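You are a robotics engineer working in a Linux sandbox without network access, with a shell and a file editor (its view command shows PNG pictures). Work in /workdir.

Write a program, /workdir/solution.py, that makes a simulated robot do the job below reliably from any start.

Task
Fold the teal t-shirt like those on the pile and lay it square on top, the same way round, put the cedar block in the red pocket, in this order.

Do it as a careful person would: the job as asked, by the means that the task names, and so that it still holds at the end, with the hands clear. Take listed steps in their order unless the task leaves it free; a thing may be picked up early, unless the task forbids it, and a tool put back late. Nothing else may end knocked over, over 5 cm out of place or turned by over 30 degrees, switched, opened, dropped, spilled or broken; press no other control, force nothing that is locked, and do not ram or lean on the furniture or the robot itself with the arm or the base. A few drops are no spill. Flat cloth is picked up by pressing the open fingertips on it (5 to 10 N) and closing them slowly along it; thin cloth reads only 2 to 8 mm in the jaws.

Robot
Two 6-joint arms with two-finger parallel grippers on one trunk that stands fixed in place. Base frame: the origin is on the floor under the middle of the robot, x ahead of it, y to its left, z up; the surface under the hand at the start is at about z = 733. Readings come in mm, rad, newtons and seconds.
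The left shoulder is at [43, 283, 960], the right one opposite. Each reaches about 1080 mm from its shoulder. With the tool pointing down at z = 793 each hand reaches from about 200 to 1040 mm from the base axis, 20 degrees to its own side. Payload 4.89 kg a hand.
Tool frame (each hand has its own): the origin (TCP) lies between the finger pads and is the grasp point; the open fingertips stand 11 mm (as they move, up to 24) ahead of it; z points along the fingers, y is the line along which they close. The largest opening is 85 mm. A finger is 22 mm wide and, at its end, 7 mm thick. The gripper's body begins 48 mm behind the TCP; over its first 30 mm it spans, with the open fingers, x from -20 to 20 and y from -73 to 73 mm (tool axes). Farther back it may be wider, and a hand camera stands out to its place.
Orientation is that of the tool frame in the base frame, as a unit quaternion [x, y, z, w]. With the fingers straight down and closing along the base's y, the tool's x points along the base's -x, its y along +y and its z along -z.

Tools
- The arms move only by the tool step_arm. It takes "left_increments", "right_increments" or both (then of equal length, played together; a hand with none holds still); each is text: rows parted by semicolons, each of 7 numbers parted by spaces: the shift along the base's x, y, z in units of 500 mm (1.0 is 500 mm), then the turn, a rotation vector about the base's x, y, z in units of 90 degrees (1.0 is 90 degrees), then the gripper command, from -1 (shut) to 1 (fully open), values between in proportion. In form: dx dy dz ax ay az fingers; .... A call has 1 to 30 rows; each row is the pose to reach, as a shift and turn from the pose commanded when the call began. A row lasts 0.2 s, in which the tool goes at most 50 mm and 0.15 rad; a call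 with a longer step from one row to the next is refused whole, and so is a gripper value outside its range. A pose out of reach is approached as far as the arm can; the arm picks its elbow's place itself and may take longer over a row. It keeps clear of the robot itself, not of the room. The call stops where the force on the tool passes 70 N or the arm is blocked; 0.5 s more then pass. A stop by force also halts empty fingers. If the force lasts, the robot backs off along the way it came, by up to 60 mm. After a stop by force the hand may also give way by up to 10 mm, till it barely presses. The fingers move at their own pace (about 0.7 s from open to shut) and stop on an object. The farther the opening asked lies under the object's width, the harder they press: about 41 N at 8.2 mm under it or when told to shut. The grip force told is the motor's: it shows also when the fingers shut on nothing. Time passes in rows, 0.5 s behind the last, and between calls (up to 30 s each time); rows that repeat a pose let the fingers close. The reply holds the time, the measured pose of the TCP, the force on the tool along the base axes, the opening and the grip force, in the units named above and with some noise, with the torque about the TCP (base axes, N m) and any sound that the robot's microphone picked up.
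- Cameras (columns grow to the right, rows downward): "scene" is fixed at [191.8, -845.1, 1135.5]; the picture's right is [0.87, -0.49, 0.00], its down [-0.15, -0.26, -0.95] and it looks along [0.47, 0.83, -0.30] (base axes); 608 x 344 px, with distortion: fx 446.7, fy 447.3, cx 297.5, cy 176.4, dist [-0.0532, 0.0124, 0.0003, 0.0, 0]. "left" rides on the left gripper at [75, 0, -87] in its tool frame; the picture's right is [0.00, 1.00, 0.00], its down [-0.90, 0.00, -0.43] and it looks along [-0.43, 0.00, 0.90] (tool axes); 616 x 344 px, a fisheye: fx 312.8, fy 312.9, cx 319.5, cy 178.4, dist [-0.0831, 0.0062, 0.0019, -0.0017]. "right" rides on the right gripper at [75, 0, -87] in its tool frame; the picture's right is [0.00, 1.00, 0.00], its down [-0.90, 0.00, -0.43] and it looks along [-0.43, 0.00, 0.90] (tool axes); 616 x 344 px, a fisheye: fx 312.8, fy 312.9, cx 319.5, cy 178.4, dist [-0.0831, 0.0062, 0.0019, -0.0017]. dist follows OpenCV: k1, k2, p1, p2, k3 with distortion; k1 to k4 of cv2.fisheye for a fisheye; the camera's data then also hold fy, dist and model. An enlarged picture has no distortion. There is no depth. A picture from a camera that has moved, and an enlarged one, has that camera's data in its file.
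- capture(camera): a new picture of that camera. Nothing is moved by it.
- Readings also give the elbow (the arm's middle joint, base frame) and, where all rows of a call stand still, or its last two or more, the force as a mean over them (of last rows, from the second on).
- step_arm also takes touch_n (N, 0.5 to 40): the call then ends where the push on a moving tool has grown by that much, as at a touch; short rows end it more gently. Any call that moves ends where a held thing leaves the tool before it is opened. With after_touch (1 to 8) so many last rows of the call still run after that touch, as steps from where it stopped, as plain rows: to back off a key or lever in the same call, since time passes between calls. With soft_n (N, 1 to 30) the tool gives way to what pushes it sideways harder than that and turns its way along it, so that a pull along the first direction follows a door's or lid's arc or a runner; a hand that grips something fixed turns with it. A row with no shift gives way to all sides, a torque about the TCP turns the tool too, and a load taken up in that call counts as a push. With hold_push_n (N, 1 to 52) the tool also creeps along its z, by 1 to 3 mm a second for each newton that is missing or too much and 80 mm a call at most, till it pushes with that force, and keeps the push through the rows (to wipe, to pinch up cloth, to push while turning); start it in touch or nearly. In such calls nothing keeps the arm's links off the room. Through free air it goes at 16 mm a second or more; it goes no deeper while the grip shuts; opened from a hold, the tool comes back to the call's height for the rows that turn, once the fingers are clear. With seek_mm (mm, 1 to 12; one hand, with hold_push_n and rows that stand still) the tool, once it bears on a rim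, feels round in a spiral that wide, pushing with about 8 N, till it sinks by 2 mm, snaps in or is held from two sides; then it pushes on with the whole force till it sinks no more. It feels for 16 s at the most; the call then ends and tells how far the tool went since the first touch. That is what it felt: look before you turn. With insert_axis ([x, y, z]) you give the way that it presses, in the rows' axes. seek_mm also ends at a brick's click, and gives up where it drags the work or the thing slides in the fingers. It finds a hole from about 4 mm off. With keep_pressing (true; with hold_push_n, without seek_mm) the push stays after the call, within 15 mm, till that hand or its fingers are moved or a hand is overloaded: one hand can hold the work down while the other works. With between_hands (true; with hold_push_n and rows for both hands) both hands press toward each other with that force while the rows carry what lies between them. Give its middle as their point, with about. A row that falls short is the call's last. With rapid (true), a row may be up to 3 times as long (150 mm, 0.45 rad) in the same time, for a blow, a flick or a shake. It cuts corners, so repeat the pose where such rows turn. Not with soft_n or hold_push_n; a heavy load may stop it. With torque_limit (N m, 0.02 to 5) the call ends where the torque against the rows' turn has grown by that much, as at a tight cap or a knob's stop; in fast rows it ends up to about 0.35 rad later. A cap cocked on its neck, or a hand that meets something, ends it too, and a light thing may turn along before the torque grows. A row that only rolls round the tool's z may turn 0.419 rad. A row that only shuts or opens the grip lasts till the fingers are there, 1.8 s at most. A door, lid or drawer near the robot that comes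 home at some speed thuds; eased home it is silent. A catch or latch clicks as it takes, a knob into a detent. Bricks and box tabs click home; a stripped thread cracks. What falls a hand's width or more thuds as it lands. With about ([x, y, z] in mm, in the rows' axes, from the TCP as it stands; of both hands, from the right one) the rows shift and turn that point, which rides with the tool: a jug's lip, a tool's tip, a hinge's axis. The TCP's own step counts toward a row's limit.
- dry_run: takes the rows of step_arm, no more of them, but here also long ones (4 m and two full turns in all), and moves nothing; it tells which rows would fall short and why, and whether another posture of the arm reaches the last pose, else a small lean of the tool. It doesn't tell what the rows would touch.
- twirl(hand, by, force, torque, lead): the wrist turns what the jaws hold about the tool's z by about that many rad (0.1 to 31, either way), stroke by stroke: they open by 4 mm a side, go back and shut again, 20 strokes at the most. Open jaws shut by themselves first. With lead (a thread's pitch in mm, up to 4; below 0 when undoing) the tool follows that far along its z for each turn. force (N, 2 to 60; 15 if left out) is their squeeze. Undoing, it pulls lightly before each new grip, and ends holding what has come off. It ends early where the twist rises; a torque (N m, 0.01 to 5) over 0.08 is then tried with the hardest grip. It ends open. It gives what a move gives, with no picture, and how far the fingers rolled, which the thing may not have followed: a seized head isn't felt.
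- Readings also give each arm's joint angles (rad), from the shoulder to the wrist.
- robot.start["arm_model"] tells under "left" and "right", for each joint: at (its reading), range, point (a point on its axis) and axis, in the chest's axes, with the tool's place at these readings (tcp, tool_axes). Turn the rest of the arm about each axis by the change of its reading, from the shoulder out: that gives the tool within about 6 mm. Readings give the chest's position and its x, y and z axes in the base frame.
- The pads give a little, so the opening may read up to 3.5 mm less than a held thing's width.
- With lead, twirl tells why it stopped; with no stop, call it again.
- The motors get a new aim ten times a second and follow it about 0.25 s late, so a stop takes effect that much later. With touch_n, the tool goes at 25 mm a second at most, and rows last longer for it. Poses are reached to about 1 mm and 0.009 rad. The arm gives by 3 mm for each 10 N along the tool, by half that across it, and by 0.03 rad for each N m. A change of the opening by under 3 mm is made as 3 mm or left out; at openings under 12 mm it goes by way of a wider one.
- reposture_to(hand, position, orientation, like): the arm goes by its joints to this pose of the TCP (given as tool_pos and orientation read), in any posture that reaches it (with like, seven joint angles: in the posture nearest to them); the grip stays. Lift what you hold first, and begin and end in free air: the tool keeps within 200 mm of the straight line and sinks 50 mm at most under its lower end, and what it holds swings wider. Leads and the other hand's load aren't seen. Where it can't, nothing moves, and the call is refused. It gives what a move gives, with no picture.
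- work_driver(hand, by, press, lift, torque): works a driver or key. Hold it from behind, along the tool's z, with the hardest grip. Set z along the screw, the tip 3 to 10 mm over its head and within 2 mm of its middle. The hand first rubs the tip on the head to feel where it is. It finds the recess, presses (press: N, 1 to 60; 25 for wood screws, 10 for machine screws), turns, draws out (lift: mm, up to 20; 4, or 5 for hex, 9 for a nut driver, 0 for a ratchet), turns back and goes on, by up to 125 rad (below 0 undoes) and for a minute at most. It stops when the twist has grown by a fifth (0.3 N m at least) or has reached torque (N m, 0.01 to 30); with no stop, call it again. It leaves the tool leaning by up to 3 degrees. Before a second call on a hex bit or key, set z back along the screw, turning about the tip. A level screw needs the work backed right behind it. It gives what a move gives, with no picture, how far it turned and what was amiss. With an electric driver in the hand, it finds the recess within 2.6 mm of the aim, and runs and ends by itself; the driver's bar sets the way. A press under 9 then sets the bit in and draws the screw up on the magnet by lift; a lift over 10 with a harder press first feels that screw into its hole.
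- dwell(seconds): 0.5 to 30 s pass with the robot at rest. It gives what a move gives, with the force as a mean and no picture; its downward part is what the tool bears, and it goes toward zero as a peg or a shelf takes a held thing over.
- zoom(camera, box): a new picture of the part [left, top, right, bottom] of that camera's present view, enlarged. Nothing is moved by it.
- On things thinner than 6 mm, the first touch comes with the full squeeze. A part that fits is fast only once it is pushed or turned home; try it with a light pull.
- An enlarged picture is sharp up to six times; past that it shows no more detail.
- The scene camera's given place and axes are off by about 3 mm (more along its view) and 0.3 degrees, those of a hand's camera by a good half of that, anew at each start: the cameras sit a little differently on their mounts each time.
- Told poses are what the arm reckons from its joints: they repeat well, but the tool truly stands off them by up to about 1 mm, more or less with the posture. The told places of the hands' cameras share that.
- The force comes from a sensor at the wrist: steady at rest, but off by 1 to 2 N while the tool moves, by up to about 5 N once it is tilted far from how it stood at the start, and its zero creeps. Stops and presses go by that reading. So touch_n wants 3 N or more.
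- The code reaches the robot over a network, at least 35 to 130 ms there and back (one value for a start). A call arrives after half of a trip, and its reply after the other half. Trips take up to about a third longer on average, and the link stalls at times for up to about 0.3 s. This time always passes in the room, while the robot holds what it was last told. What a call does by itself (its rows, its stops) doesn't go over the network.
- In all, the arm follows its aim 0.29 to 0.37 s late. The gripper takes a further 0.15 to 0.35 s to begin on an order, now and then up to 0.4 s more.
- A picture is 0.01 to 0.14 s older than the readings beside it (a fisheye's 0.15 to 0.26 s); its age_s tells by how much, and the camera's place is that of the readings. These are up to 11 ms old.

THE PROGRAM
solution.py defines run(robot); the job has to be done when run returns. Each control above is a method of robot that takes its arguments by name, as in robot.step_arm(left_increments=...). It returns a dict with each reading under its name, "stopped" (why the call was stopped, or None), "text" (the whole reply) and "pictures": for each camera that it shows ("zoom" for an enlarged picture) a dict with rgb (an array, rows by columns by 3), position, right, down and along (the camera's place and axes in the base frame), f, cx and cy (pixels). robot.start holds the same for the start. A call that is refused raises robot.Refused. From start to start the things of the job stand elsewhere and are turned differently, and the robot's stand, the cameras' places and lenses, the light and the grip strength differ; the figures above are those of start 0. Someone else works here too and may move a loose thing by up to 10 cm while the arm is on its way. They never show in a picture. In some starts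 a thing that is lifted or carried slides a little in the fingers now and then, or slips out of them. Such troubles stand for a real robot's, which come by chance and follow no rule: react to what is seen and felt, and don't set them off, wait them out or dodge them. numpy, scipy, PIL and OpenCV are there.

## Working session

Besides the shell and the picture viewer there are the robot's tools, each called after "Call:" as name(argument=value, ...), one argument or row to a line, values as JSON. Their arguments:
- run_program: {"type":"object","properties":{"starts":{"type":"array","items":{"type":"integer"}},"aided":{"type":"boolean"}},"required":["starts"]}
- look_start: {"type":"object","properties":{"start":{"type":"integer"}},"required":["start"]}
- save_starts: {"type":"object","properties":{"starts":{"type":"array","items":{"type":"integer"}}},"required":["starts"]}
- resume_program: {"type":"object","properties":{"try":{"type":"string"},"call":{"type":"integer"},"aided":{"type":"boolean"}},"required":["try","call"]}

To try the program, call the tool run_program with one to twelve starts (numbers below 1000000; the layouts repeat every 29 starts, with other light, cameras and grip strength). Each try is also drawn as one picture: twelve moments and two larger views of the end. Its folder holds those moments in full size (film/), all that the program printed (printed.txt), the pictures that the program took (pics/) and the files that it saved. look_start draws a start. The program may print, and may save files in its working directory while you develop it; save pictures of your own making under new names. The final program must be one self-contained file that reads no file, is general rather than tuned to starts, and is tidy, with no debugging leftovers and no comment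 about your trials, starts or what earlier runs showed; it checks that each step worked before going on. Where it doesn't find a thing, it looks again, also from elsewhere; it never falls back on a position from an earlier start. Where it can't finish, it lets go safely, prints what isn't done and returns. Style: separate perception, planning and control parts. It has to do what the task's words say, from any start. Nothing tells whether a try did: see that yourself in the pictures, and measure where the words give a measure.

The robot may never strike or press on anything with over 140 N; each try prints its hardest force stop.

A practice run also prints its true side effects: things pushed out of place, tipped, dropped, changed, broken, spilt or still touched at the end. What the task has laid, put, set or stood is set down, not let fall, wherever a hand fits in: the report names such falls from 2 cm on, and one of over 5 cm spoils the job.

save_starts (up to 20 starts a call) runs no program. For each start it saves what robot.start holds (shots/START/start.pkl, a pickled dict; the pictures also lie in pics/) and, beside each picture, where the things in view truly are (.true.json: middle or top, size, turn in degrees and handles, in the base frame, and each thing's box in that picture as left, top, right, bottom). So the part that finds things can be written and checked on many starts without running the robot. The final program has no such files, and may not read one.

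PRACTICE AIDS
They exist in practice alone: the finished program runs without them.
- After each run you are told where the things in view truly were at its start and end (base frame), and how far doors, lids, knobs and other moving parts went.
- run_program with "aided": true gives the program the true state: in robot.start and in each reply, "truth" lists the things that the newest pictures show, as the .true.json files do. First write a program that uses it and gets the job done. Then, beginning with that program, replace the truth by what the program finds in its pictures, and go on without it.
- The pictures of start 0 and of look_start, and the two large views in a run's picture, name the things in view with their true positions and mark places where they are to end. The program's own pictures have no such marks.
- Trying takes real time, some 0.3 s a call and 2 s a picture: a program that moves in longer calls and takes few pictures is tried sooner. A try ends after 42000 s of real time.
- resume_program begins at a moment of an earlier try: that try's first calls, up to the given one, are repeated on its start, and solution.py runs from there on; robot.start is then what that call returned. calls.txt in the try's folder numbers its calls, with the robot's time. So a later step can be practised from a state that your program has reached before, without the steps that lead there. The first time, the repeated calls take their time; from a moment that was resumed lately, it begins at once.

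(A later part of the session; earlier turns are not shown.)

Call:
run_program(
  starts=[121,122,123,124,125,129,131,134,135,137,140,142],
  aided=true,
)

```text
start 121: the program ran to its end; ended at 256 s after 156 calls; force stops 0; side effects: none; picture: runs/019_start121/film.png
truly, at the start (base frame, mm): teal t-shirt middle [669.0, -17.0, 740.0], its own corners (two of the hem, then the upper outer ends) [[903.0, -180.0, 739.0], [898.0, 153.0, 740.0], [550.0, 233.0, 740.0], [558.0, -272.0, 740.0]], the middle of its top edge [466.0, -21.0, 739.0], 100% lying open; cedar block middle [679.0, -335.0, 751.0], turned 175.0 degrees; red pocket top [509.0, 363.0, 742.0], turned -97.0 degrees; numbering press knob middle [724.0, -463.0, 812.0], turned to -0.0 degrees (shut 0.0, open 18.0); numbering press middle [728.0, -463.0, 780.0], turned -97.0 degrees; postage printer print key middle [1013.0, -285.0, 868.0], slid to -0.0 (shut 0.0, open 3.0); shallow basket middle [502.0, -405.0, 762.0], turned -97.0 degrees; postal scale tare key middle [936.0, -123.0, 759.0], slid to -0.0 (shut 0.0, open 3.0); folded teal t-shirt middle [685.0, 377.0, 771.0]; postage printer middle [1025.0, -286.0, 800.0], turned -97.0 degrees; keeping tray middle [647.0, 386.0, 745.0], turned -97.0 degrees; folded teal t-shirt middle [680.0, 383.0, 751.0]; postcard bundle middle [1013.0, -501.0, 770.0], turned -90.0 degrees; postcard bundle middle [1023.0, -513.0, 792.0], turned -116.0 degrees; desk right top drawer middle [550.0, -276.0, 584.0], slid to 0.0 (shut 0.0, open 360.0); postcard bundle middle [1017.0, -507.0, 748.0], turned -107.0 degrees
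truly, at the end (base frame, mm): teal t-shirt middle [662.0, 374.0, 787.0], its own corners (two of the hem, then the upper outer ends) [[783.0, 403.0, 784.0], [754.0, 332.0, 784.0], [671.0, 405.0, 784.0], [673.0, 313.0, 796.0]], the middle of its top edge [767.0, 349.0, 782.0], 25% lying open; cedar block middle [510.0, 359.0, 759.0], turned 173.0 degrees; red pocket top [509.0, 363.0, 742.0], turned -97.0 degrees; shallow basket middle [502.0, -405.0, 762.0], turned -96.0 degrees; keeping tray middle [647.0, 386.0, 745.0], turned -97.0 degrees; numbering press knob middle [724.0, -463.0, 812.0], turned to -0.0 degrees (shut 0.0, open 18.0); folded teal t-shirt middle [685.0, 376.0, 767.0]; folded teal t-shirt middle [680.0, 383.0, 750.0]; numbering press middle [728.0, -463.0, 780.0], turned -97.0 degrees; desk right top drawer middle [550.0, -276.0, 584.0], slid to 0.0 (shut 0.0, open 360.0)
truly, parts that move: numbering press knob turns from 0 (shut) to 18 (open) degrees: -0 at the start, -0 to -0 on the way, -0 at the end; postage printer print key slides from 0 (shut) to 3 (open) mm: -0 at the start, -0 to -0 on the way, -0 at the end; postal scale tare key slides from 0 (shut) to 3 (open) mm: -0 at the start, -0 to -0 on the way, -0 at the end; desk right top drawer slides from 0 (shut) to 360 (open) mm: 0 at the start, 0 to 0 on the way, 0 at the end; library seal press lever turns from 0 (shut) to 26 (open) degrees: -0 at the start, -0 to -0 on the way, -0 at the end; desk right second drawer slides from 0 (shut) to 360 (open) mm: 0 at the start, 0 to 0 on the way, 0 at the end; sleeve heat sealer bar turns from 0 (shut) to 24 (open) degrees: -0 at the start, -0 to -0 on the way, -0 at the end; library seal press seal die slides from 0 (shut) to 16 (open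) mm: -0 at the start, -0 to -0 on the way, -0 at the end

start 122: the program ran to its end; ended at 259 s after 157 calls; force stops 0; side effects: none; picture: runs/019_start122/film.png
truly, at the start (base frame, mm): teal t-shirt middle [711.0, 52.0, 733.0], its own corners (two of the hem, then the upper outer ends) [[513.0, 67.0, 750.0], [513.0, -153.0, 732.0], [870.0, -173.0, 733.0], [772.0, 322.0, 733.0]], the middle of its top edge [908.0, 92.0, 732.0], 100% lying open; cedar block middle [798.0, -257.0, 744.0], turned 179.0 degrees; red pocket top [452.0, 399.0, 735.0], turned -84.0 degrees; folded teal t-shirt middle [620.0, 452.0, 764.0]; folded teal t-shirt middle [614.0, 457.0, 744.0]; keeping tray middle [581.0, 452.0, 738.0], turned -84.0 degrees; sleeved postcard middle [814.0, 432.0, 731.0], turned -82.0 degrees; lot ticket middle [794.0, 601.0, 731.0], turned -85.0 degrees
truly, at the end (base frame, mm): teal t-shirt middle [597.0, 448.0, 777.0], its own corners (two of the hem, then the upper outer ends) [[713.0, 502.0, 783.0], [725.0, 428.0, 784.0], [606.0, 510.0, 781.0], [614.0, 400.0, 775.0]], the middle of its top edge [696.0, 456.0, 789.0], 27% lying open; cedar block middle [454.0, 397.0, 752.0], turned -173.0 degrees; red pocket top [452.0, 399.0, 735.0], turned -84.0 degrees; folded teal t-shirt middle [620.0, 452.0, 759.0]; shallow basket middle [626.0, -364.0, 755.0], turned -83.0 degrees; keeping tray middle [581.0, 452.0, 738.0], turned -84.0 degrees; folded teal t-shirt middle [613.0, 457.0, 742.0]; numbering press knob middle [855.0, -369.0, 806.0], turned to -0.0 degrees (shut 0.0, open 18.0); sleeved postcard middle [814.0, 432.0, 731.0], turned -82.0 degrees; numbering press middle [858.0, -369.0, 773.0], turned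 -83.0 degrees
truly, parts that move: numbering press knob turns from 0 (shut) to 18 (open) degrees: -0 at the start, -0 to -0 on the way, -0 at the end; postage printer print key slides from 0 (shut) to 3 (open) mm: -0 at the start, -0 to -0 on the way, -0 at the end; postal scale tare key slides from 0 (shut) to 3 (open) mm: -0 at the start, -0 to -0 on the way, -0 at the end; desk right top drawer slides from 0 (shut) to 360 (open) mm: 52.7 at the start, 52.7 to 52.7 on the way, 52.7 at the end; library seal press lever turns from 0 (shut) to 26 (open) degrees: -0 at the start, -0 to -0 on the way, -0 at the end; library seal press seal die slides from 0 (shut) to 16 (open) mm: -0 at the start, -0 to -0 on the way, -0 at the end; sleeve heat sealer bar turns from 0 (shut) to 24 (open) degrees: -0 at the start, -0 to -0 on the way, -0 at the end

start 123: the program ran to its end; ended at 286 s after 168 calls; force stops 0; side effects: none; picture: runs/019_start123/film.png
truly, at the start (base frame, mm): teal t-shirt middle [844.0, -64.0, 738.0], its own corners (two of the hem, then the upper outer ends) [[1069.0, -240.0, 737.0], [1083.0, 93.0, 738.0], [740.0, 193.0, 738.0], [719.0, -311.0, 738.0]], the middle of its top edge [642.0, -56.0, 737.0], 100% lying open; cedar block middle [889.0, -389.0, 749.0], turned -177.0 degrees; red pocket top [661.0, 294.0, 740.0], turned -92.0 degrees; keeping tray middle [796.0, 329.0, 743.0], turned -92.0 degrees; folded teal t-shirt middle [835.0, 323.0, 769.0]; folded teal t-shirt middle [829.0, 329.0, 749.0]; shallow basket middle [698.0, -460.0, 760.0], turned -94.0 degrees
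truly, at the end (base frame, mm): teal t-shirt middle [821.0, 321.0, 784.0], its own corners (two of the hem, then the upper outer ends) [[906.0, 364.0, 779.0], [913.0, 292.0, 780.0], [842.0, 372.0, 782.0], [857.0, 254.0, 794.0]], the middle of its top edge [943.0, 307.0, 780.0], 28% lying open; cedar block middle [663.0, 291.0, 757.0], turned 178.0 degrees; red pocket top [661.0, 294.0, 740.0], turned -92.0 degrees; shallow basket middle [698.0, -460.0, 760.0], turned -94.0 degrees; keeping tray middle [796.0, 329.0, 743.0], turned -92.0 degrees; folded teal t-shirt middle [834.0, 323.0, 765.0]; folded teal t-shirt middle [829.0, 329.0, 748.0]
truly, parts that move: postal scale tare key slides from 0 (shut) to 3 (open) mm: -0 at the start, -0 to -0 on the way, -0 at the end; numbering press knob turns from 0 (shut) to 18 (open) degrees: -0 at the start, -0 to -0 on the way, -0 at the end; library seal press lever turns from 0 (shut) to 26 (open) degrees: -0 at the start, -0 to -0 on the way, -0 at the end; postage printer print key slides from 0 (shut) to 3 (open) mm: -0 at the start, -0 to -0 on the way, -0 at the end; desk right top drawer slides from 0 (shut) to 360 (open) mm: 0 at the start, 0 to 0 on the way, 0 at the end; desk right second drawer slides from 0 (shut) to 360 (open) mm: 0 at the start, 0 to 0 on the way, 0 at the end; sleeve heat sealer bar turns from 0 (shut) to 24 (open) degrees: -0 at the start, -0 to -0 on the way, -0 at the end; library seal press seal die slides from 0 (shut) to 16 (open) mm: -0 at the start, -0 to -0 on the way, -0 at the end

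start 124: the program ran to its end; ended at 266 s after 156 calls; force stops 0; side effects: none; picture: runs/019_start124/film.png
truly, at the start (base frame, mm): teal t-shirt middle [712.0, 48.0, 735.0], its own corners (two of the hem, then the upper outer ends) [[476.0, 195.0, 733.0], [494.0, -138.0, 733.0], [865.0, -141.0, 733.0], [821.0, 292.0, 734.0]], the middle of its top edge [897.0, 58.0, 756.0], 95% lying open; cedar block middle [754.0, -291.0, 745.0], turned -172.0 degrees; red pocket top [515.0, 431.0, 736.0], turned -93.0 degrees; numbering press knob middle [772.0, -407.0, 806.0], turned to -0.0 degrees (shut 0.0, open 18.0); folded teal t-shirt middle [690.0, 458.0, 765.0]; folded teal t-shirt middle [684.0, 464.0, 745.0]; numbering press middle [776.0, -407.0, 774.0], turned -94.0 degrees; keeping tray middle [651.0, 465.0, 739.0], turned -93.0 degrees; shallow basket middle [548.0, -358.0, 756.0], turned -94.0 degrees; postage printer print key middle [1053.0, -218.0, 861.0], slid to -0.0 (shut 0.0, open 3.0); sleeved postcard middle [889.0, 386.0, 732.0], turned -93.0 degrees; library seal press lever middle [839.0, 741.0, 864.0], turned to -0.0 degrees (shut 0.0, open 26.0); lot ticket middle [902.0, 556.0, 732.0], turned -96.0 degrees; postal scale tare key middle [970.0, -59.0, 753.0], slid to -0.0 (shut 0.0, open 3.0); postage printer middle [1066.0, -219.0, 794.0], turned -94.0 degrees; desk right top drawer middle [590.0, -227.0, 578.0], slid to 0.0 (shut 0.0, open 360.0)
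truly, at the end (base frame, mm): teal t-shirt middle [663.0, 464.0, 780.0], its own corners (two of the hem, then the upper outer ends) [[786.0, 509.0, 786.0], [770.0, 418.0, 784.0], [664.0, 530.0, 777.0], [679.0, 406.0, 789.0]], the middle of its top edge [774.0, 452.0, 785.0], 25% lying open; cedar block middle [517.0, 430.0, 753.0], turned 177.0 degrees; red pocket top [515.0, 431.0, 736.0], turned -93.0 degrees; shallow basket middle [548.0, -358.0, 756.0], turned -94.0 degrees; keeping tray middle [651.0, 465.0, 739.0], turned -93.0 degrees; folded teal t-shirt middle [689.0, 459.0, 760.0]; folded teal t-shirt middle [683.0, 464.0, 743.0]; numbering press knob middle [772.0, -407.0, 806.0], turned to -0.0 degrees (shut 0.0, open 18.0); numbering press middle [776.0, -407.0, 774.0], turned -94.0 degrees
truly, parts that move: numbering press knob turns from 0 (shut) to 18 (open) degrees: -0 at the start, -0 to -0 on the way, -0 at the end; postage printer print key slides from 0 (shut) to 3 (open) mm: -0 at the start, -0 to -0 on the way, -0 at the end; library seal press lever turns from 0 (shut) to 26 (open) degrees: -0 at the start, -0 to -0 on the way, -0 at the end; postal scale tare key slides from 0 (shut) to 3 (open) mm: -0 at the start, -0 to -0 on the way, -0 at the end; desk right top drawer slides from 0 (shut) to 360 (open) mm: 0 at the start, 0 to 0 on the way, 0 at the end; desk right second drawer slides from 0 (shut) to 360 (open) mm: 0 at the start, 0 to 0 on the way, 0 at the end; sleeve heat sealer bar turns from 0 (shut) to 24 (open) degrees: -0 at the start, -0 to -0 on the way, -0 at the end; library seal press seal die slides from 0 (shut) to 16 (open) mm: -0 at the start, -0 to -0 on the way, -0 at the end

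start 125: the program ran to its end; ended at 264 s after 156 calls; force stops 0; side effects: none; picture: runs/019_start125/film.png
truly, at the start (base frame, mm): teal t-shirt middle [781.0, -103.0, 732.0], its own corners (two of the hem, then the upper outer ends) [[1017.0, -264.0, 732.0], [1009.0, 69.0, 732.0], [661.0, 147.0, 733.0], [672.0, -358.0, 733.0]], the middle of its top edge [578.0, -107.0, 732.0], 100% lying open; cedar block middle [850.0, -427.0, 744.0], turned 146.0 degrees; red pocket top [615.0, 284.0, 735.0], turned -93.0 degrees; folded teal t-shirt middle [790.0, 309.0, 764.0]; keeping tray middle [751.0, 316.0, 738.0], turned -93.0 degrees; folded teal t-shirt middle [784.0, 315.0, 744.0]; shallow basket middle [617.0, -491.0, 755.0], turned -96.0 degrees; numbering press knob middle [839.0, -548.0, 805.0], turned to -0.0 degrees (shut 0.0, open 18.0); numbering press middle [843.0, -548.0, 773.0], turned -96.0 degrees; sleeved postcard middle [982.0, 241.0, 731.0], turned -95.0 degrees; lot ticket middle [1001.0, 410.0, 731.0], turned -98.0 degrees; library seal press lever middle [944.0, 598.0, 863.0], turned to -0.0 degrees (shut 0.0, open 26.0); desk right top drawer middle [664.0, -362.0, 577.0], slid to 0.0 (shut 0.0, open 360.0)
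truly, at the end (base frame, mm): teal t-shirt middle [766.0, 317.0, 779.0], its own corners (two of the hem, then the upper outer ends) [[880.0, 347.0, 775.0], [861.0, 279.0, 779.0], [776.0, 357.0, 776.0], [787.0, 263.0, 782.0]], the middle of its top edge [878.0, 302.0, 775.0], 25% lying open; cedar block middle [619.0, 285.0, 752.0], turned 177.0 degrees; red pocket top [615.0, 284.0, 735.0], turned -93.0 degrees; shallow basket middle [617.0, -491.0, 755.0], turned -96.0 degrees; keeping tray middle [751.0, 316.0, 738.0], turned -93.0 degrees; folded teal t-shirt middle [789.0, 309.0, 760.0]; folded teal t-shirt middle [784.0, 315.0, 743.0]; numbering press knob middle [839.0, -548.0, 805.0], turned to -0.0 degrees (shut 0.0, open 18.0)
truly, parts that move: numbering press knob turns from 0 (shut) to 18 (open) degrees: -0 at the start, -0 to -0 on the way, -0 at the end; library seal press lever turns from 0 (shut) to 26 (open) degrees: -0 at the start, -0 to -0 on the way, -0 at the end; desk right top drawer slides from 0 (shut) to 360 (open) mm: 0 at the start, 0 to 0 on the way, 0 at the end; postal scale tare key slides from 0 (shut) to 3 (open) mm: -0 at the start, -0 to -0 on the way, -0 at the end; desk right second drawer slides from 0 (shut) to 360 (open) mm: 0 at the start, 0 to 0 on the way, 0 at the end; postage printer print key slides from 0 (shut) to 3 (open) mm: -0 at the start, -0 to -0 on the way, -0 at the end; library seal press seal die slides from 0 (shut) to 16 (open) mm: -0 at the start, -0 to -0 on the way, -0 at the end; sleeve heat sealer bar turns from 0 (shut) to 24 (open) degrees: -0 at the start, -0 to -0 on the way, -0 at the end

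start 129: the program ran to its end; ended at 278 s after 170 calls; force stops 1, the hardest at 98 N; side effects: none; picture: runs/019_start129/film.png
truly, at the start (base frame, mm): teal t-shirt middle [716.0, 37.0, 734.0], its own corners (two of the hem, then the upper outer ends) [[477.0, 188.0, 733.0], [556.0, -43.0, 746.0], [832.0, -209.0, 732.0], [818.0, 292.0, 734.0]], the middle of its top edge [917.0, 44.0, 733.0], 100% lying open; cedar block middle [753.0, -289.0, 745.0], turned 177.0 degrees; red pocket top [492.0, 384.0, 736.0], turned -87.0 degrees; shallow basket middle [586.0, -375.0, 756.0], turned -90.0 degrees; folded teal t-shirt middle [662.0, 430.0, 765.0]; keeping tray middle [623.0, 432.0, 739.0], turned -87.0 degrees; folded teal t-shirt middle [656.0, 435.0, 745.0]; numbering press knob middle [817.0, -401.0, 806.0], turned to -0.0 degrees (shut 0.0, open 18.0); desk right top drawer middle [621.0, -237.0, 578.0], slid to 0.0 (shut 0.0, open 360.0); numbering press middle [821.0, -401.0, 774.0], turned -89.0 degrees
truly, at the end (base frame, mm): teal t-shirt middle [643.0, 434.0, 782.0], its own corners (two of the hem, then the upper outer ends) [[747.0, 484.0, 776.0], [731.0, 396.0, 777.0], [650.0, 455.0, 773.0], [663.0, 380.0, 780.0]], the middle of its top edge [754.0, 434.0, 784.0], 24% lying open; cedar block middle [493.0, 382.0, 753.0], turned -177.0 degrees; red pocket top [492.0, 384.0, 736.0], turned -87.0 degrees; shallow basket middle [583.0, -375.0, 756.0], turned -90.0 degrees; folded teal t-shirt middle [662.0, 430.0, 762.0]; keeping tray middle [623.0, 432.0, 739.0], turned -87.0 degrees; folded teal t-shirt middle [656.0, 435.0, 744.0]; numbering press knob middle [817.0, -401.0, 806.0], turned to -0.0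 degrees (shut 0.0, open 18.0); numbering press middle [821.0, -401.0, 774.0], turned -89.0 degrees; sleeved postcard middle [865.0, 400.0, 732.0], turned -88.0 degrees
truly, parts that move: numbering press knob turns from 0 (shut) to 18 (open) degrees: -0 at the start, -0 to -0 on the way, -0 at the end; desk right top drawer slides from 0 (shut) to 360 (open) mm: 0 at the start, 0 to 0 on the way, 0 at the end; postage printer print key slides from 0 (shut) to 3 (open) mm: -0 at the start, -0 to -0 on the way, -0 at the end; postal scale tare key slides from 0 (shut) to 3 (open) mm: -0 at the start, -0 to -0 on the way, -0 at the end; library seal press lever turns from 0 (shut) to 26 (open) degrees: -0 at the start, -0 to -0 on the way, -0 at the end; sleeve heat sealer bar turns from 0 (shut) to 24 (open) degrees: -0 at the start, -0 to -0 on the way, -0 at the end; library seal press seal die slides from 0 (shut) to 16 (open) mm: -0 at the start, -0 to -0 on the way, -0 at the end

start 131: the program ran to its end; ended at 256 s after 157 calls; force stops 0; side effects: none; picture: runs/019_start131/film.png
truly, at the start (base frame, mm): teal t-shirt middle [810.0, -28.0, 730.0], its own corners (two of the hem, then the upper outer ends) [[607.0, 173.0, 730.0], [555.0, -156.0, 730.0], [884.0, -295.0, 731.0], [962.0, 204.0, 731.0]], the middle of its top edge [1010.0, -59.0, 730.0], 100% lying open; cedar block middle [824.0, -349.0, 742.0], turned 174.0 degrees; red pocket top [626.0, 380.0, 733.0], turned -98.0 degrees; shallow basket middle [629.0, -414.0, 753.0], turned -97.0 degrees; keeping tray middle [764.0, 400.0, 736.0], turned -98.0 degrees; numbering press knob middle [850.0, -473.0, 803.0], turned to -0.0 degrees (shut 0.0, open 18.0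); folded teal t-shirt middle [802.0, 390.0, 762.0]; folded teal t-shirt middle [797.0, 396.0, 742.0]
truly, at the end (base frame, mm): teal t-shirt middle [774.0, 401.0, 776.0], its own corners (two of the hem, then the upper outer ends) [[904.0, 429.0, 778.0], [887.0, 347.0, 786.0], [802.0, 458.0, 780.0], [753.0, 336.0, 775.0]], the middle of its top edge [875.0, 381.0, 784.0], 27% lying open; cedar block middle [628.0, 378.0, 750.0], turned 171.0 degrees; red pocket top [626.0, 380.0, 733.0], turned -98.0 degrees; shallow basket middle [629.0, -414.0, 753.0], turned -97.0 degrees; keeping tray middle [764.0, 400.0, 736.0], turned -98.0 degrees; folded teal t-shirt middle [802.0, 390.0, 757.0]; folded teal t-shirt middle [797.0, 396.0, 740.0]; numbering press knob middle [850.0, -473.0, 803.0], turned to -0.0 degrees (shut 0.0, open 18.0); numbering press middle [854.0, -473.0, 771.0], turned -97.0 degrees
truly, parts that move: numbering press knob turns from 0 (shut) to 18 (open) degrees: -0 at the start, -0 to -0 on the way, -0 at the end; desk right top drawer slides from 0 (shut) to 360 (open) mm: 0 at the start, 0 to 0 on the way, 0 at the end; postal scale tare key slides from 0 (shut) to 3 (open) mm: -0 at the start, -0 to -0 on the way, -0 at the end; desk right second drawer slides from 0 (shut) to 360 (open) mm: 31.9 at the start, 31.9 to 31.9 on the way, 31.9 at the end; library seal press lever turns from 0 (shut) to 26 (open) degrees: -0 at the start, -0 to -0 on the way, -0 at the end; postage printer print key slides from 0 (shut) to 3 (open) mm: -0 at the start, -0 to -0 on the way, -0 at the end; sleeve heat sealer bar turns from 0 (shut) to 24 (open) degrees: -0 at the start, -0 to -0 on the way, -0 at the end; library seal press seal die slides from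 0 (shut) to 16 (open) mm: -0 at the start, -0 to -0 on the way, -0 at the end

start 134: the program ran to its end; ended at 357 s after 231 calls; force stops 0; side effects: none; picture: runs/019_start134/film.png
truly, at the start (base frame, mm): teal t-shirt middle [842.0, 108.0, 742.0], its own corners (two of the hem, then the upper outer ends) [[1076.0, -56.0, 741.0], [1072.0, 277.0, 742.0], [724.0, 359.0, 743.0], [731.0, -146.0, 743.0]], the middle of its top edge [640.0, 105.0, 741.0], 100% lying open; cedar block middle [898.0, -214.0, 753.0], turned 166.0 degrees; red pocket top [634.0, 479.0, 744.0], turned -88.0 degrees; folded teal t-shirt middle [806.0, 520.0, 773.0]; keeping tray middle [766.0, 523.0, 747.0], turned -88.0 degrees; folded teal t-shirt middle [799.0, 526.0, 753.0]; shallow basket middle [724.0, -298.0, 764.0], turned -90.0 degrees; sleeved postcard middle [1003.0, 472.0, 740.0], turned -89.0 degrees
truly, at the end (base frame, mm): teal t-shirt middle [786.0, 523.0, 785.0], its own corners (two of the hem, then the upper outer ends) [[900.0, 569.0, 790.0], [887.0, 504.0, 781.0], [807.0, 586.0, 788.0], [794.0, 498.0, 779.0]], the middle of its top edge [894.0, 526.0, 793.0], 25% lying open; cedar block middle [636.0, 479.0, 761.0], turned -177.0 degrees; red pocket top [634.0, 479.0, 744.0], turned -88.0 degrees; keeping tray middle [766.0, 523.0, 747.0], turned -88.0 degrees; folded teal t-shirt middle [805.0, 520.0, 767.0]; folded teal t-shirt middle [799.0, 526.0, 751.0]
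truly, parts that move: numbering press knob turns from 0 (shut) to 18 (open) degrees: -0 at the start, -0 to -0 on the way, -0 at the end; desk right top drawer slides from 0 (shut) to 360 (open) mm: 61.8 at the start, 61.8 to 61.8 on the way, 61.8 at the end; postal scale tare key slides from 0 (shut) to 3 (open) mm: -0 at the start, -0 to -0 on the way, -0 at the end; library seal press lever turns from 0 (shut) to 26 (open) degrees: -0 at the start, -0 to -0 on the way, -0 at the end; library seal press seal die slides from 0 (shut) to 16 (open) mm: -0 at the start, -0 to -0 on the way, -0 at the end; postage printer print key slides from 0 (shut) to 3 (open) mm: -0 at the start, -0 to -0 on the way, -0 at the end; sleeve heat sealer bar turns from 0 (shut) to 24 (open) degrees: -0 at the start, -0 to -0 on the way, -0 at the end; desk right second drawer slides from 0 (shut) to 360 (open) mm: 0 at the start, 0 to 0 on the way, 0 at the end
Not done: the block is not in the pocket (the block was not found).

start 135: the program ran to its end; ended at 294 s after 169 calls; force stops 0; side effects: none; picture: runs/019_start135/film.png
truly, at the start (base frame, mm): teal t-shirt middle [721.0, 168.0, 732.0], its own corners (two of the hem, then the upper outer ends) [[459.0, 283.0, 732.0], [528.0, -43.0, 733.0], [885.0, -55.0, 733.0], [781.0, 439.0, 733.0]], the middle of its top edge [919.0, 210.0, 732.0], 100% lying open; cedar block middle [829.0, -140.0, 744.0], turned -177.0 degrees; red pocket top [460.0, 530.0, 735.0], turned -86.0 degrees; folded teal t-shirt middle [630.0, 577.0, 764.0]; folded teal t-shirt middle [624.0, 582.0, 744.0]; keeping tray middle [591.0, 578.0, 738.0], turned -86.0 degrees; shallow basket middle [627.0, -224.0,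 755.0], turned -83.0 degrees; sleeved postcard middle [831.0, 544.0, 731.0], turned 97.0 degrees
truly, at the end (base frame, mm): teal t-shirt middle [613.0, 578.0, 778.0], its own corners (two of the hem, then the upper outer ends) [[729.0, 625.0, 782.0], [728.0, 562.0, 779.0], [623.0, 635.0, 784.0], [625.0, 527.0, 776.0]], the middle of its top edge [718.0, 590.0, 780.0], 25% lying open; cedar block middle [462.0, 528.0, 752.0], turned -176.0 degrees; red pocket top [460.0, 530.0, 735.0], turned -86.0 degrees; shallow basket middle [627.0, -224.0, 755.0], turned -83.0 degrees; folded teal t-shirt middle [629.0, 576.0, 759.0]; keeping tray middle [591.0, 578.0, 738.0], turned -86.0 degrees; folded teal t-shirt middle [623.0, 582.0, 743.0]; numbering press knob middle [861.0, -257.0, 805.0], turned to -0.0 degrees (shut 0.0, open 18.0)
truly, parts that move: numbering press knob turns from 0 (shut) to 18 (open) degrees: -0 at the start, -0 to -0 on the way, -0 at the end; postage printer print key slides from 0 (shut) to 3 (open) mm: -0 at the start, -0 to -0 on the way, -0 at the end; desk right top drawer slides from 0 (shut) to 360 (open) mm: 0 at the start, 0 to 0 on the way, 0 at the end; postal scale tare key slides from 0 (shut) to 3 (open) mm: -0 at the start, -0 to -0 on the way, -0 at the end; library seal press lever turns from 0 (shut) to 26 (open) degrees: -0 at the start, -0 to -0 on the way, -0 at the end; library seal press seal die slides from 0 (shut) to 16 (open) mm: -0 at the start, -0 to -0 on the way, -0 at the end; desk right second drawer slides from 0 (shut) to 360 (open) mm: 0 at the start, 0 to 0 on the way, 0 at the end; sleeve heat sealer bar turns from 0 (shut) to 24 (open) degrees: -0 at the start, -0 to -0 on the way, -0 at the end

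start 137: the program ran to its end; ended at 266 s after 157 calls; force stops 0; side effects: none; picture: runs/019_start137/film.png
truly, at the start (base frame, mm): teal t-shirt middle [661.0, 125.0, 737.0], its own corners (two of the hem, then the upper outer ends) [[415.0, 269.0, 736.0], [446.0, -63.0, 737.0], [779.0, -100.0, 748.0], [752.0, 386.0, 737.0]], the middle of its top edge [862.0, 142.0, 736.0], 100% lying open; cedar block middle [762.0, -183.0, 749.0], turned 146.0 degrees; red pocket top [414.0, 483.0, 740.0], turned -88.0 degrees; folded teal t-shirt middle [586.0, 525.0, 768.0]; folded teal t-shirt middle [580.0, 530.0, 748.0]; keeping tray middle [547.0, 528.0, 743.0], turned -88.0 degrees; shallow basket middle [550.0, -287.0, 760.0], turned -87.0 degrees; numbering press knob middle [778.0, -307.0, 810.0], turned to -0.0 degrees (shut 0.0, open 18.0); sleeved postcard middle [790.0, 495.0, 735.0], turned -86.0 degrees; numbering press middle [782.0, -306.0, 778.0], turned -87.0 degrees
truly, at the end (base frame, mm): teal t-shirt middle [563.0, 532.0, 781.0], its own corners (two of the hem, then the upper outer ends) [[674.0, 584.0, 784.0], [677.0, 502.0, 780.0], [559.0, 586.0, 782.0], [579.0, 480.0, 780.0]], the middle of its top edge [671.0, 550.0, 791.0], 26% lying open; cedar block middle [416.0, 482.0, 757.0], turned -178.0 degrees; red pocket top [414.0, 483.0, 740.0], turned -88.0 degrees; shallow basket middle [550.0, -287.0, 760.0], turned -87.0 degrees; folded teal t-shirt middle [586.0, 525.0, 763.0]; keeping tray middle [547.0, 528.0, 743.0], turned -88.0 degrees; folded teal t-shirt middle [579.0, 530.0, 747.0]; numbering press knob middle [778.0, -307.0, 810.0], turned to -0.0 degrees (shut 0.0, open 18.0); numbering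 press middle [782.0, -306.0, 778.0], turned -87.0 degrees; sleeved postcard middle [790.0, 495.0, 735.0], turned -86.0 degrees
truly, parts that move: numbering press knob turns from 0 (shut) to 18 (open) degrees: -0 at the start, -0 to -0 on the way, -0 at the end; postage printer print key slides from 0 (shut) to 3 (open) mm: -0 at the start, -0 to -0 on the way, -0 at the end; postal scale tare key slides from 0 (shut) to 3 (open) mm: -0 at the start, -0 to -0 on the way, -0 at the end; desk right top drawer slides from 0 (shut) to 360 (open) mm: 0 at the start, 0 to 0 on the way, 0 at the end; desk right second drawer slides from 0 (shut) to 360 (open) mm: 0 at the start, 0 to 0 on the way, 0 at the end; library seal press lever turns from 0 (shut) to 26 (open) degrees: -0 at the start, -0 to -0 on the way, -0 at the end; sleeve heat sealer bar turns from 0 (shut) to 24 (open) degrees: -0 at the start, -0 to -0 on the way, -0 at the end; library seal press seal die slides from 0 (shut) to 16 (open) mm: -0 at the start, -0 to -0 on the way, -0 at the end

start 140: the program ran to its end; ended at 276 s after 157 calls; force stops 0; side effects: none; picture: runs/019_start140/film.png
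truly, at the start (base frame, mm): teal t-shirt middle [643.0, 189.0, 724.0], its own corners (two of the hem, then the upper outer ends) [[886.0, 38.0, 722.0], [860.0, 370.0, 723.0], [505.0, 424.0, 723.0], [543.0, 60.0, 738.0]], the middle of its top edge [446.0, 165.0, 722.0], 100% lying open; cedar block middle [779.0, -120.0, 735.0], turned 172.0 degrees; red pocket top [390.0, 540.0, 726.0], turned -82.0 degrees; folded teal t-shirt middle [556.0, 600.0, 754.0]; folded teal t-shirt middle [549.0, 604.0, 734.0]; keeping tray middle [517.0, 599.0, 729.0], turned -82.0 degrees; sleeved postcard middle [761.0, 567.0, 721.0], turned -82.0 degrees; shallow basket middle [571.0, -230.0, 746.0], turned -83.0 degrees; lot ticket middle [741.0, 735.0, 721.0], turned -85.0 degrees; numbering press knob middle [800.0, -234.0, 796.0], turned to -0.0 degrees (shut 0.0, open 18.0); library seal press lever middle [643.0, 905.0, 853.0], turned to -0.0 degrees (shut 0.0, open 26.0)
truly, at the end (base frame, mm): teal t-shirt middle [533.0, 600.0, 770.0], its own corners (two of the hem, then the upper outer ends) [[634.0, 661.0, 772.0], [634.0, 584.0, 767.0], [544.0, 668.0, 776.0], [522.0, 594.0, 760.0]], the middle of its top edge [645.0, 623.0, 767.0], 25% lying open; cedar block middle [392.0, 540.0, 743.0], turned -172.0 degrees; red pocket top [390.0, 540.0, 726.0], turned -82.0 degrees; shallow basket middle [571.0, -230.0, 746.0], turned -83.0 degrees; folded teal t-shirt middle [556.0, 599.0, 750.0]; keeping tray middle [517.0, 599.0, 729.0], turned -82.0 degrees; folded teal t-shirt middle [549.0, 604.0, 733.0]; numbering press knob middle [800.0, -234.0, 796.0], turned to -0.0 degrees (shut 0.0, open 18.0); sleeved postcard middle [761.0, 567.0, 721.0], turned -82.0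 degrees; numbering press middle [804.0, -234.0, 764.0], turned -83.0 degrees
truly, parts that move: numbering press knob turns from 0 (shut) to 18 (open) degrees: -0 at the start, -0 to -0 on the way, -0 at the end; library seal press lever turns from 0 (shut) to 26 (open) degrees: -0 at the start, -0 to -0 on the way, -0 at the end; postage printer print key slides from 0 (shut) to 3 (open) mm: -0 at the start, -0 to -0 on the way, -0 at the end; desk right top drawer slides from 0 (shut) to 360 (open) mm: 0 at the start, 0 to 0 on the way, 0 at the end; postal scale tare key slides from 0 (shut) to 3 (open) mm: -0 at the start, -0 to -0 on the way, -0 at the end; desk right second drawer slides from 0 (shut) to 360 (open) mm: 0 at the start, 0 to 0 on the way, 0 at the end; library seal press seal die slides from 0 (shut) to 16 (open) mm: -0 at the start, -0 to -0 on the way, -0 at the end; sleeve heat sealer bar turns from 0 (shut) to 24 (open) degrees: -0 at the start, -0 to -0 on the way, -0 at the end

start 142: the program ran to its end; ended at 319 s after 204 calls; force stops 0; side effects: none; picture: runs/019_start142/film.png
truly, at the start (base frame, mm): teal t-shirt middle [660.0, -15.0, 724.0], its own corners (two of the hem, then the upper outer ends) [[780.0, -72.0, 731.0], [911.0, 122.0, 723.0], [576.0, 247.0, 724.0], [520.0, -255.0, 724.0]], the middle of its top edge [461.0, 5.0, 723.0], 100% lying open; cedar block middle [691.0, -338.0, 735.0], turned 180.0 degrees; red pocket top [480.0, 370.0, 726.0], turned -97.0 degrees; folded teal t-shirt middle [656.0, 385.0, 755.0]; keeping tray middle [618.0, 394.0, 729.0], turned -97.0 degrees; folded teal t-shirt middle [650.0, 392.0, 735.0]; numbering press knob middle [740.0, -460.0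, 796.0], turned to -0.0 degrees (shut 0.0, open 18.0); shallow basket middle [516.0, -427.0, 746.0], turned -93.0 degrees; numbering press middle [744.0, -460.0, 764.0], turned -94.0 degrees
truly, at the end (base frame, mm): teal t-shirt middle [635.0, 384.0, 771.0], its own corners (two of the hem, then the upper outer ends) [[742.0, 398.0, 765.0], [753.0, 354.0, 771.0], [658.0, 443.0, 766.0], [635.0, 386.0, 768.0]], the middle of its top edge [737.0, 378.0, 787.0], 24% lying open; cedar block middle [481.0, 368.0, 743.0], turned 174.0 degrees; red pocket top [480.0, 370.0, 726.0], turned -97.0 degrees; shallow basket middle [515.0, -427.0, 746.0], turned -93.0 degrees; folded teal t-shirt middle [655.0, 385.0, 751.0]; keeping tray middle [618.0, 394.0, 729.0], turned -97.0 degrees; folded teal t-shirt middle [650.0, 392.0, 734.0]; numbering press knob middle [740.0, -460.0, 796.0], turned to -0.0 degrees (shut 0.0, open 18.0); numbering press middle [744.0, -460.0, 764.0], turned -94.0 degrees; sleeved postcard middle [847.0, 335.0, 722.0], turned -93.0 degrees; library seal press lever middle [793.0, 689.0, 854.0], turned to -0.0 degrees (shut 0.0, open 26.0); desk right top drawer middle [557.0, -282.0, 568.0], slid to 0.0 (shut 0.0, open 360.0)
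truly, parts that move: numbering press knob turns from 0 (shut) to 18 (open) degrees: -0 at the start, -0 to -0 on the way, -0 at the end; postage printer print key slides from 0 (shut) to 3 (open) mm: -0 at the start, -0 to -0 on the way, -0 at the end; postal scale tare key slides from 0 (shut) to 3 (open) mm: -0 at the start, -0 to -0 on the way, -0 at the end; desk right top drawer slides from 0 (shut) to 360 (open) mm: 0 at the start, 0 to 0 on the way, 0 at the end; library seal press lever turns from 0 (shut) to 26 (open) degrees: -0 at the start, -0 to -0 on the way, -0 at the end; sleeve heat sealer bar turns from 0 (shut) to 24 (open) degrees: -0 at the start, -0 to -0 on the way, -0 at the end; library seal press seal die slides from 0 (shut) to 16 (open) mm: -0 at the start, -0 to -0 on the way, -0 at the end
```

```bash
cd /workdir; python3 dev/show.py 1,2,3,-2,-1 '^(var|T1|TS|TR|PR|half|strip|packet|stack|tray)'
```

```text
# 121 half 94.6 turn -1.9; strip 425 hemw 199 w 187; T13 mid 12 top 37 neckhem 415.0 443.0 442.0; packet 214.2 195.7; stack dz 20.0 -2.0 0.0 7.0 8.0; TS mid 10 top 38 c -13 -4 neck 94 -17 hem 104 38 83 -36 cor 100 -67 102 49 -94 94 -103 -89; tray -4.0 -0.0 0.68; 
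# 122 half 84.9 turn -1.4; strip 422 hemw 177 w 179; T13 mid 10 top 33 neckhem 410.0 452.0 452.0; packet 221.5 183.6; stack dz 16.0 -2.0 -1.0 11.0 11.0; TS mid 6 top 29 c -16 -1 neck 83 -5 hem 105 39 108 -36 cor -110 -86 76 -91 72 83 -107 88; tray -3.0 -1.0 0.47; 
# 123 half 81.8 turn 0.8; strip 424 hemw 181 w 175; T13 mid 12 top 39 neckhem 442.0 441.0 439.0; packet 207.5 187.4; stack dz 18.0 17.0 4.0 6.0 8.0; TS mid 8 top 30 c -4 -2 neck 118 -14 hem 80 43 88 -29 cor -92 -93 132 -65 104 73 -105 83; tray -5.5 -1.5 0.44; 
# 124 half 95.0 turn 0.0; strip 431 hemw 186 w 179; T13 mid 13 top 45 neckhem 419.0 456.0 457.0; packet 224.3 187.5; stack dz 20.0 -4.0 5.0 8.0 2.0; TS mid 9 top 32 c -18 1 neck 93 -8 hem 103 49 90 -42 cor -100 -87 103 -61 80 83 -103 82; tray 0.0 -1.0 0.49; 
# 125 half 90.0 turn -1.2; strip 427 hemw 195 w 185; T13 mid 12 top 42 neckhem 428.0 425.0 445.0; packet 206.2 190.4; stack dz 22.0 -3.0 11.0 8.0 1.0; TS mid 9 top 31 c -15 1 neck 97 -9 hem 98 36 81 -33 cor -106 -89 107 -58 94 70 -97 100; tray 1.0 -3.5 0.35; 
# 129 half 87.2 turn -0.4; strip 425 hemw 197 w 189; T13 mid 11 top 38 neckhem 417.0 442.0 439.0; packet 217.3 200.1; stack dz 24.0 -2.0 5.0 7.0 5.0; TS mid 11 top 33 c -8 4 neck 103 -5 hem 100 46 77 -41 cor -78 -92 101 -42 103 70 -92 98; TROUBLE move_block_on a move was cut short stopped in row 2 (right hand) the force on the tool passed its limit at 98 N (the readings are from after the stop); the commanded pose is now the measured one t212 move_block_on>pick_block>follow stops so far 1 the h; tray -3.0 -0.5 0.24; 
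# 131 half 89.2 turn -0.1; strip 428 hemw 183 w 178; T13 mid 11 top 32 neckhem 412.0 463.0 465.0; packet 225.5 188.0; stack dz 20.0 -4.0 7.0 13.0 1.0; TS mid 7 top 34 c -24 6 neck 79 0 hem 101 51 95 -32 cor 63 -86 85 85 -108 99 -116 -82; tray -2.5 -1.5 0.36; 
# 134 half 81.8 turn -2.2; strip 423 hemw 170 w 174; T13 mid 12 top 37 neckhem 412.0 445.0 444.0; packet 216.1 180.8; stack dz 14.0 -1.0 -3.0 6.0 2.0; TS mid 6 top 30 c -15 1 neck 93 -2 hem 102 41 85 -24 cor -111 -87 88 -81 87 73 -101 88; tray None; tray None; TROUBLE pocket_block the block was not found t356 pocket_block>locate_block>search_block; PRINT Not done the block is not in the pocket (the block was not found).; 
# 135 half 88.9 turn -1.1; strip 420 hemw 176 w 178; T13 mid 11 top 30 neckhem 411.0 455.0 450.0; packet 219.8 178.6; stack dz 20.0 -2.0 -3.0 6.0 3.0; TS mid 8 top 31 c -11 2 neck 94 5 hem 108 39 102 -24 cor -97 -83 92 -72 85 79 -97 85; tray -2.0 -1.5 0.38; 
# 137 half 90.8 turn 1.5; strip 425 hemw 179 w 176; T13 mid 13 top 36 neckhem 417.0 458.0 447.0; packet 217.2 185.1; stack dz 18.0 1.0 3.0 9.0 0.0; TS mid 7 top 35 c -15 6 neck 94 17 hem 99 51 97 -31 cor -100 -83 77 -84 78 92 -105 84; tray -0.0 0.5 0.13; 
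# 140 half 89.8 turn 0.5; strip 429 hemw 185 w 178; T13 mid 14 top 45 neckhem 416.0 451.0 446.0; packet 213.9 181.0; stack dz 24.0 -2.0 -2.0 7.0 2.0; TS mid 10 top 32 c -17 1 neck 97 6 hem 93 45 80 -31 cor -102 -88 96 -72 94 76 -108 75; tray -0.5 -0.5 0.47; 
# 142 half 84.7 turn 0.5; strip 425 hemw 183 w 181; T13 mid 11 top 37 neckhem 413.0 452.0 457.0; packet 223.6 184.9; stack dz 22.0 -0.0 -4.0 6.0 9.0; TS mid 10 top 31 c -10 -5 neck 92 0 hem 95 20 110 -23 cor -92 -96 93 -78 95 60 -100 77; tray None; tray None; 
```

View /workdir/dev/v.jpg

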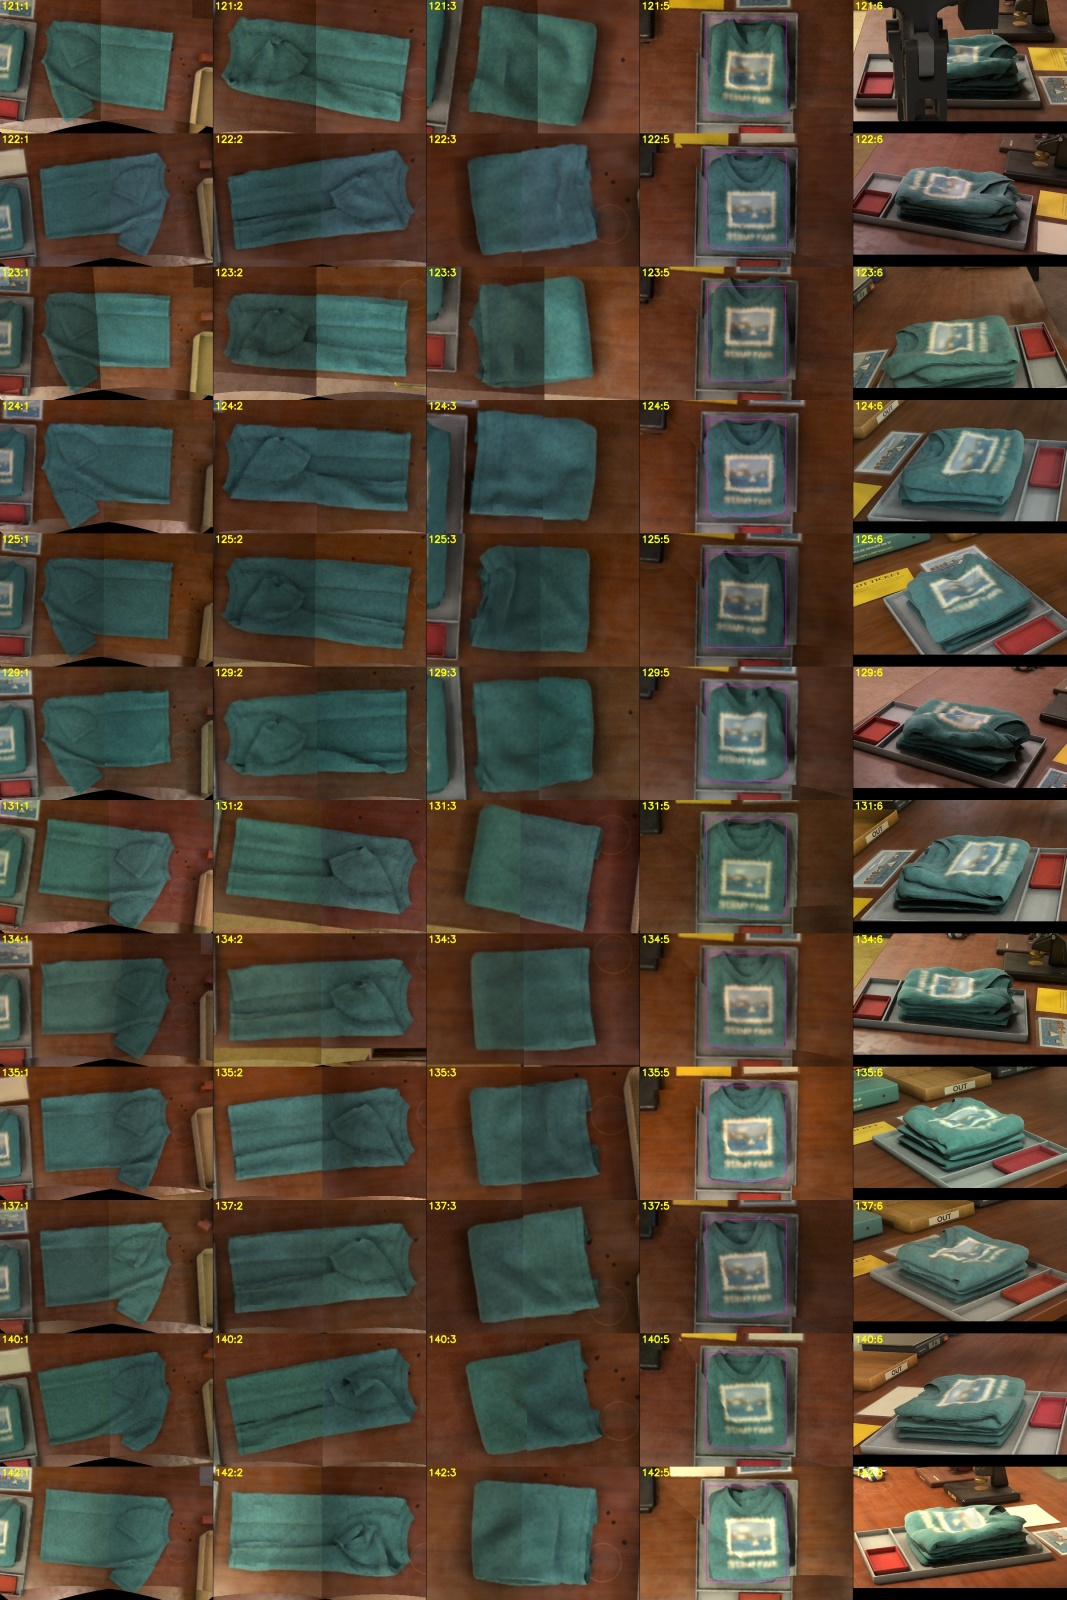

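```bash
cd /workdir; python3 dev/show.py -2 'xx' >/dev/null; for s in 129 134 142; do sed -n '/smooth_stack/,$p' runs/019_start$s/log.txt | cut -c1-600; done
```

```text
done smooth_stack t192 w3133
block [751.7, -292.6] 86.0 (40, 26, 28) 0.48
TROUBLE move_block_on a move was cut short: stopped in row 2 (right hand): the force on the tool passed its limit at 98 N (the readings are from after the stop); the commanded pose is now the measured one t212 move_block_on>pick_block>follow ['stops so far: 1, the hardest at 98 N', 'stopped in row 2 (right hand): the force on the tool passed its limit at 98 N (the readings are from after the stop); the commanded pose is now the measured one']
block [749.2, -293.1] 86.0 (40, 26, 28) 0.50
done move_block_on t243 w3191
block [486.2, 48.7] 94.0 (40, 28, 26) 0.36
done move_block_on t273 w3226
tray [-3.0, -0.5] 0.24
done pocket_block t278 w3232
done smooth_stack t219 w3553
block [897.7, -215.5] 77.0 (40, 26, 28) 0.35
done move_block_on t252 w3589
block [633.1, 143.7] 91.0 (40, 26, 28) 0.24
done move_block_on t282 w3624
tray None
tray None
block None
block None
block None
block None
block None
block None
block None
block None
TROUBLE pocket_block the block was not found t356 pocket_block>locate_block>search_block []
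PRINT Not done: the block is not in the pocket (the block was not found).
done smooth_stack t200 w3133
block [688.5, -341.3] 89.0 (40, 28, 26) 0.46
done move_block_on t232 w3171
block [454.3, 31.6] 83.0 (40, 26, 28) 0.35
done move_block_on t261 w3215
tray None
tray None
block None
block None
block [460.1, 331.8] 154.0 (40, 26, 28) 0.24
done pocket_block t319 w3283
```

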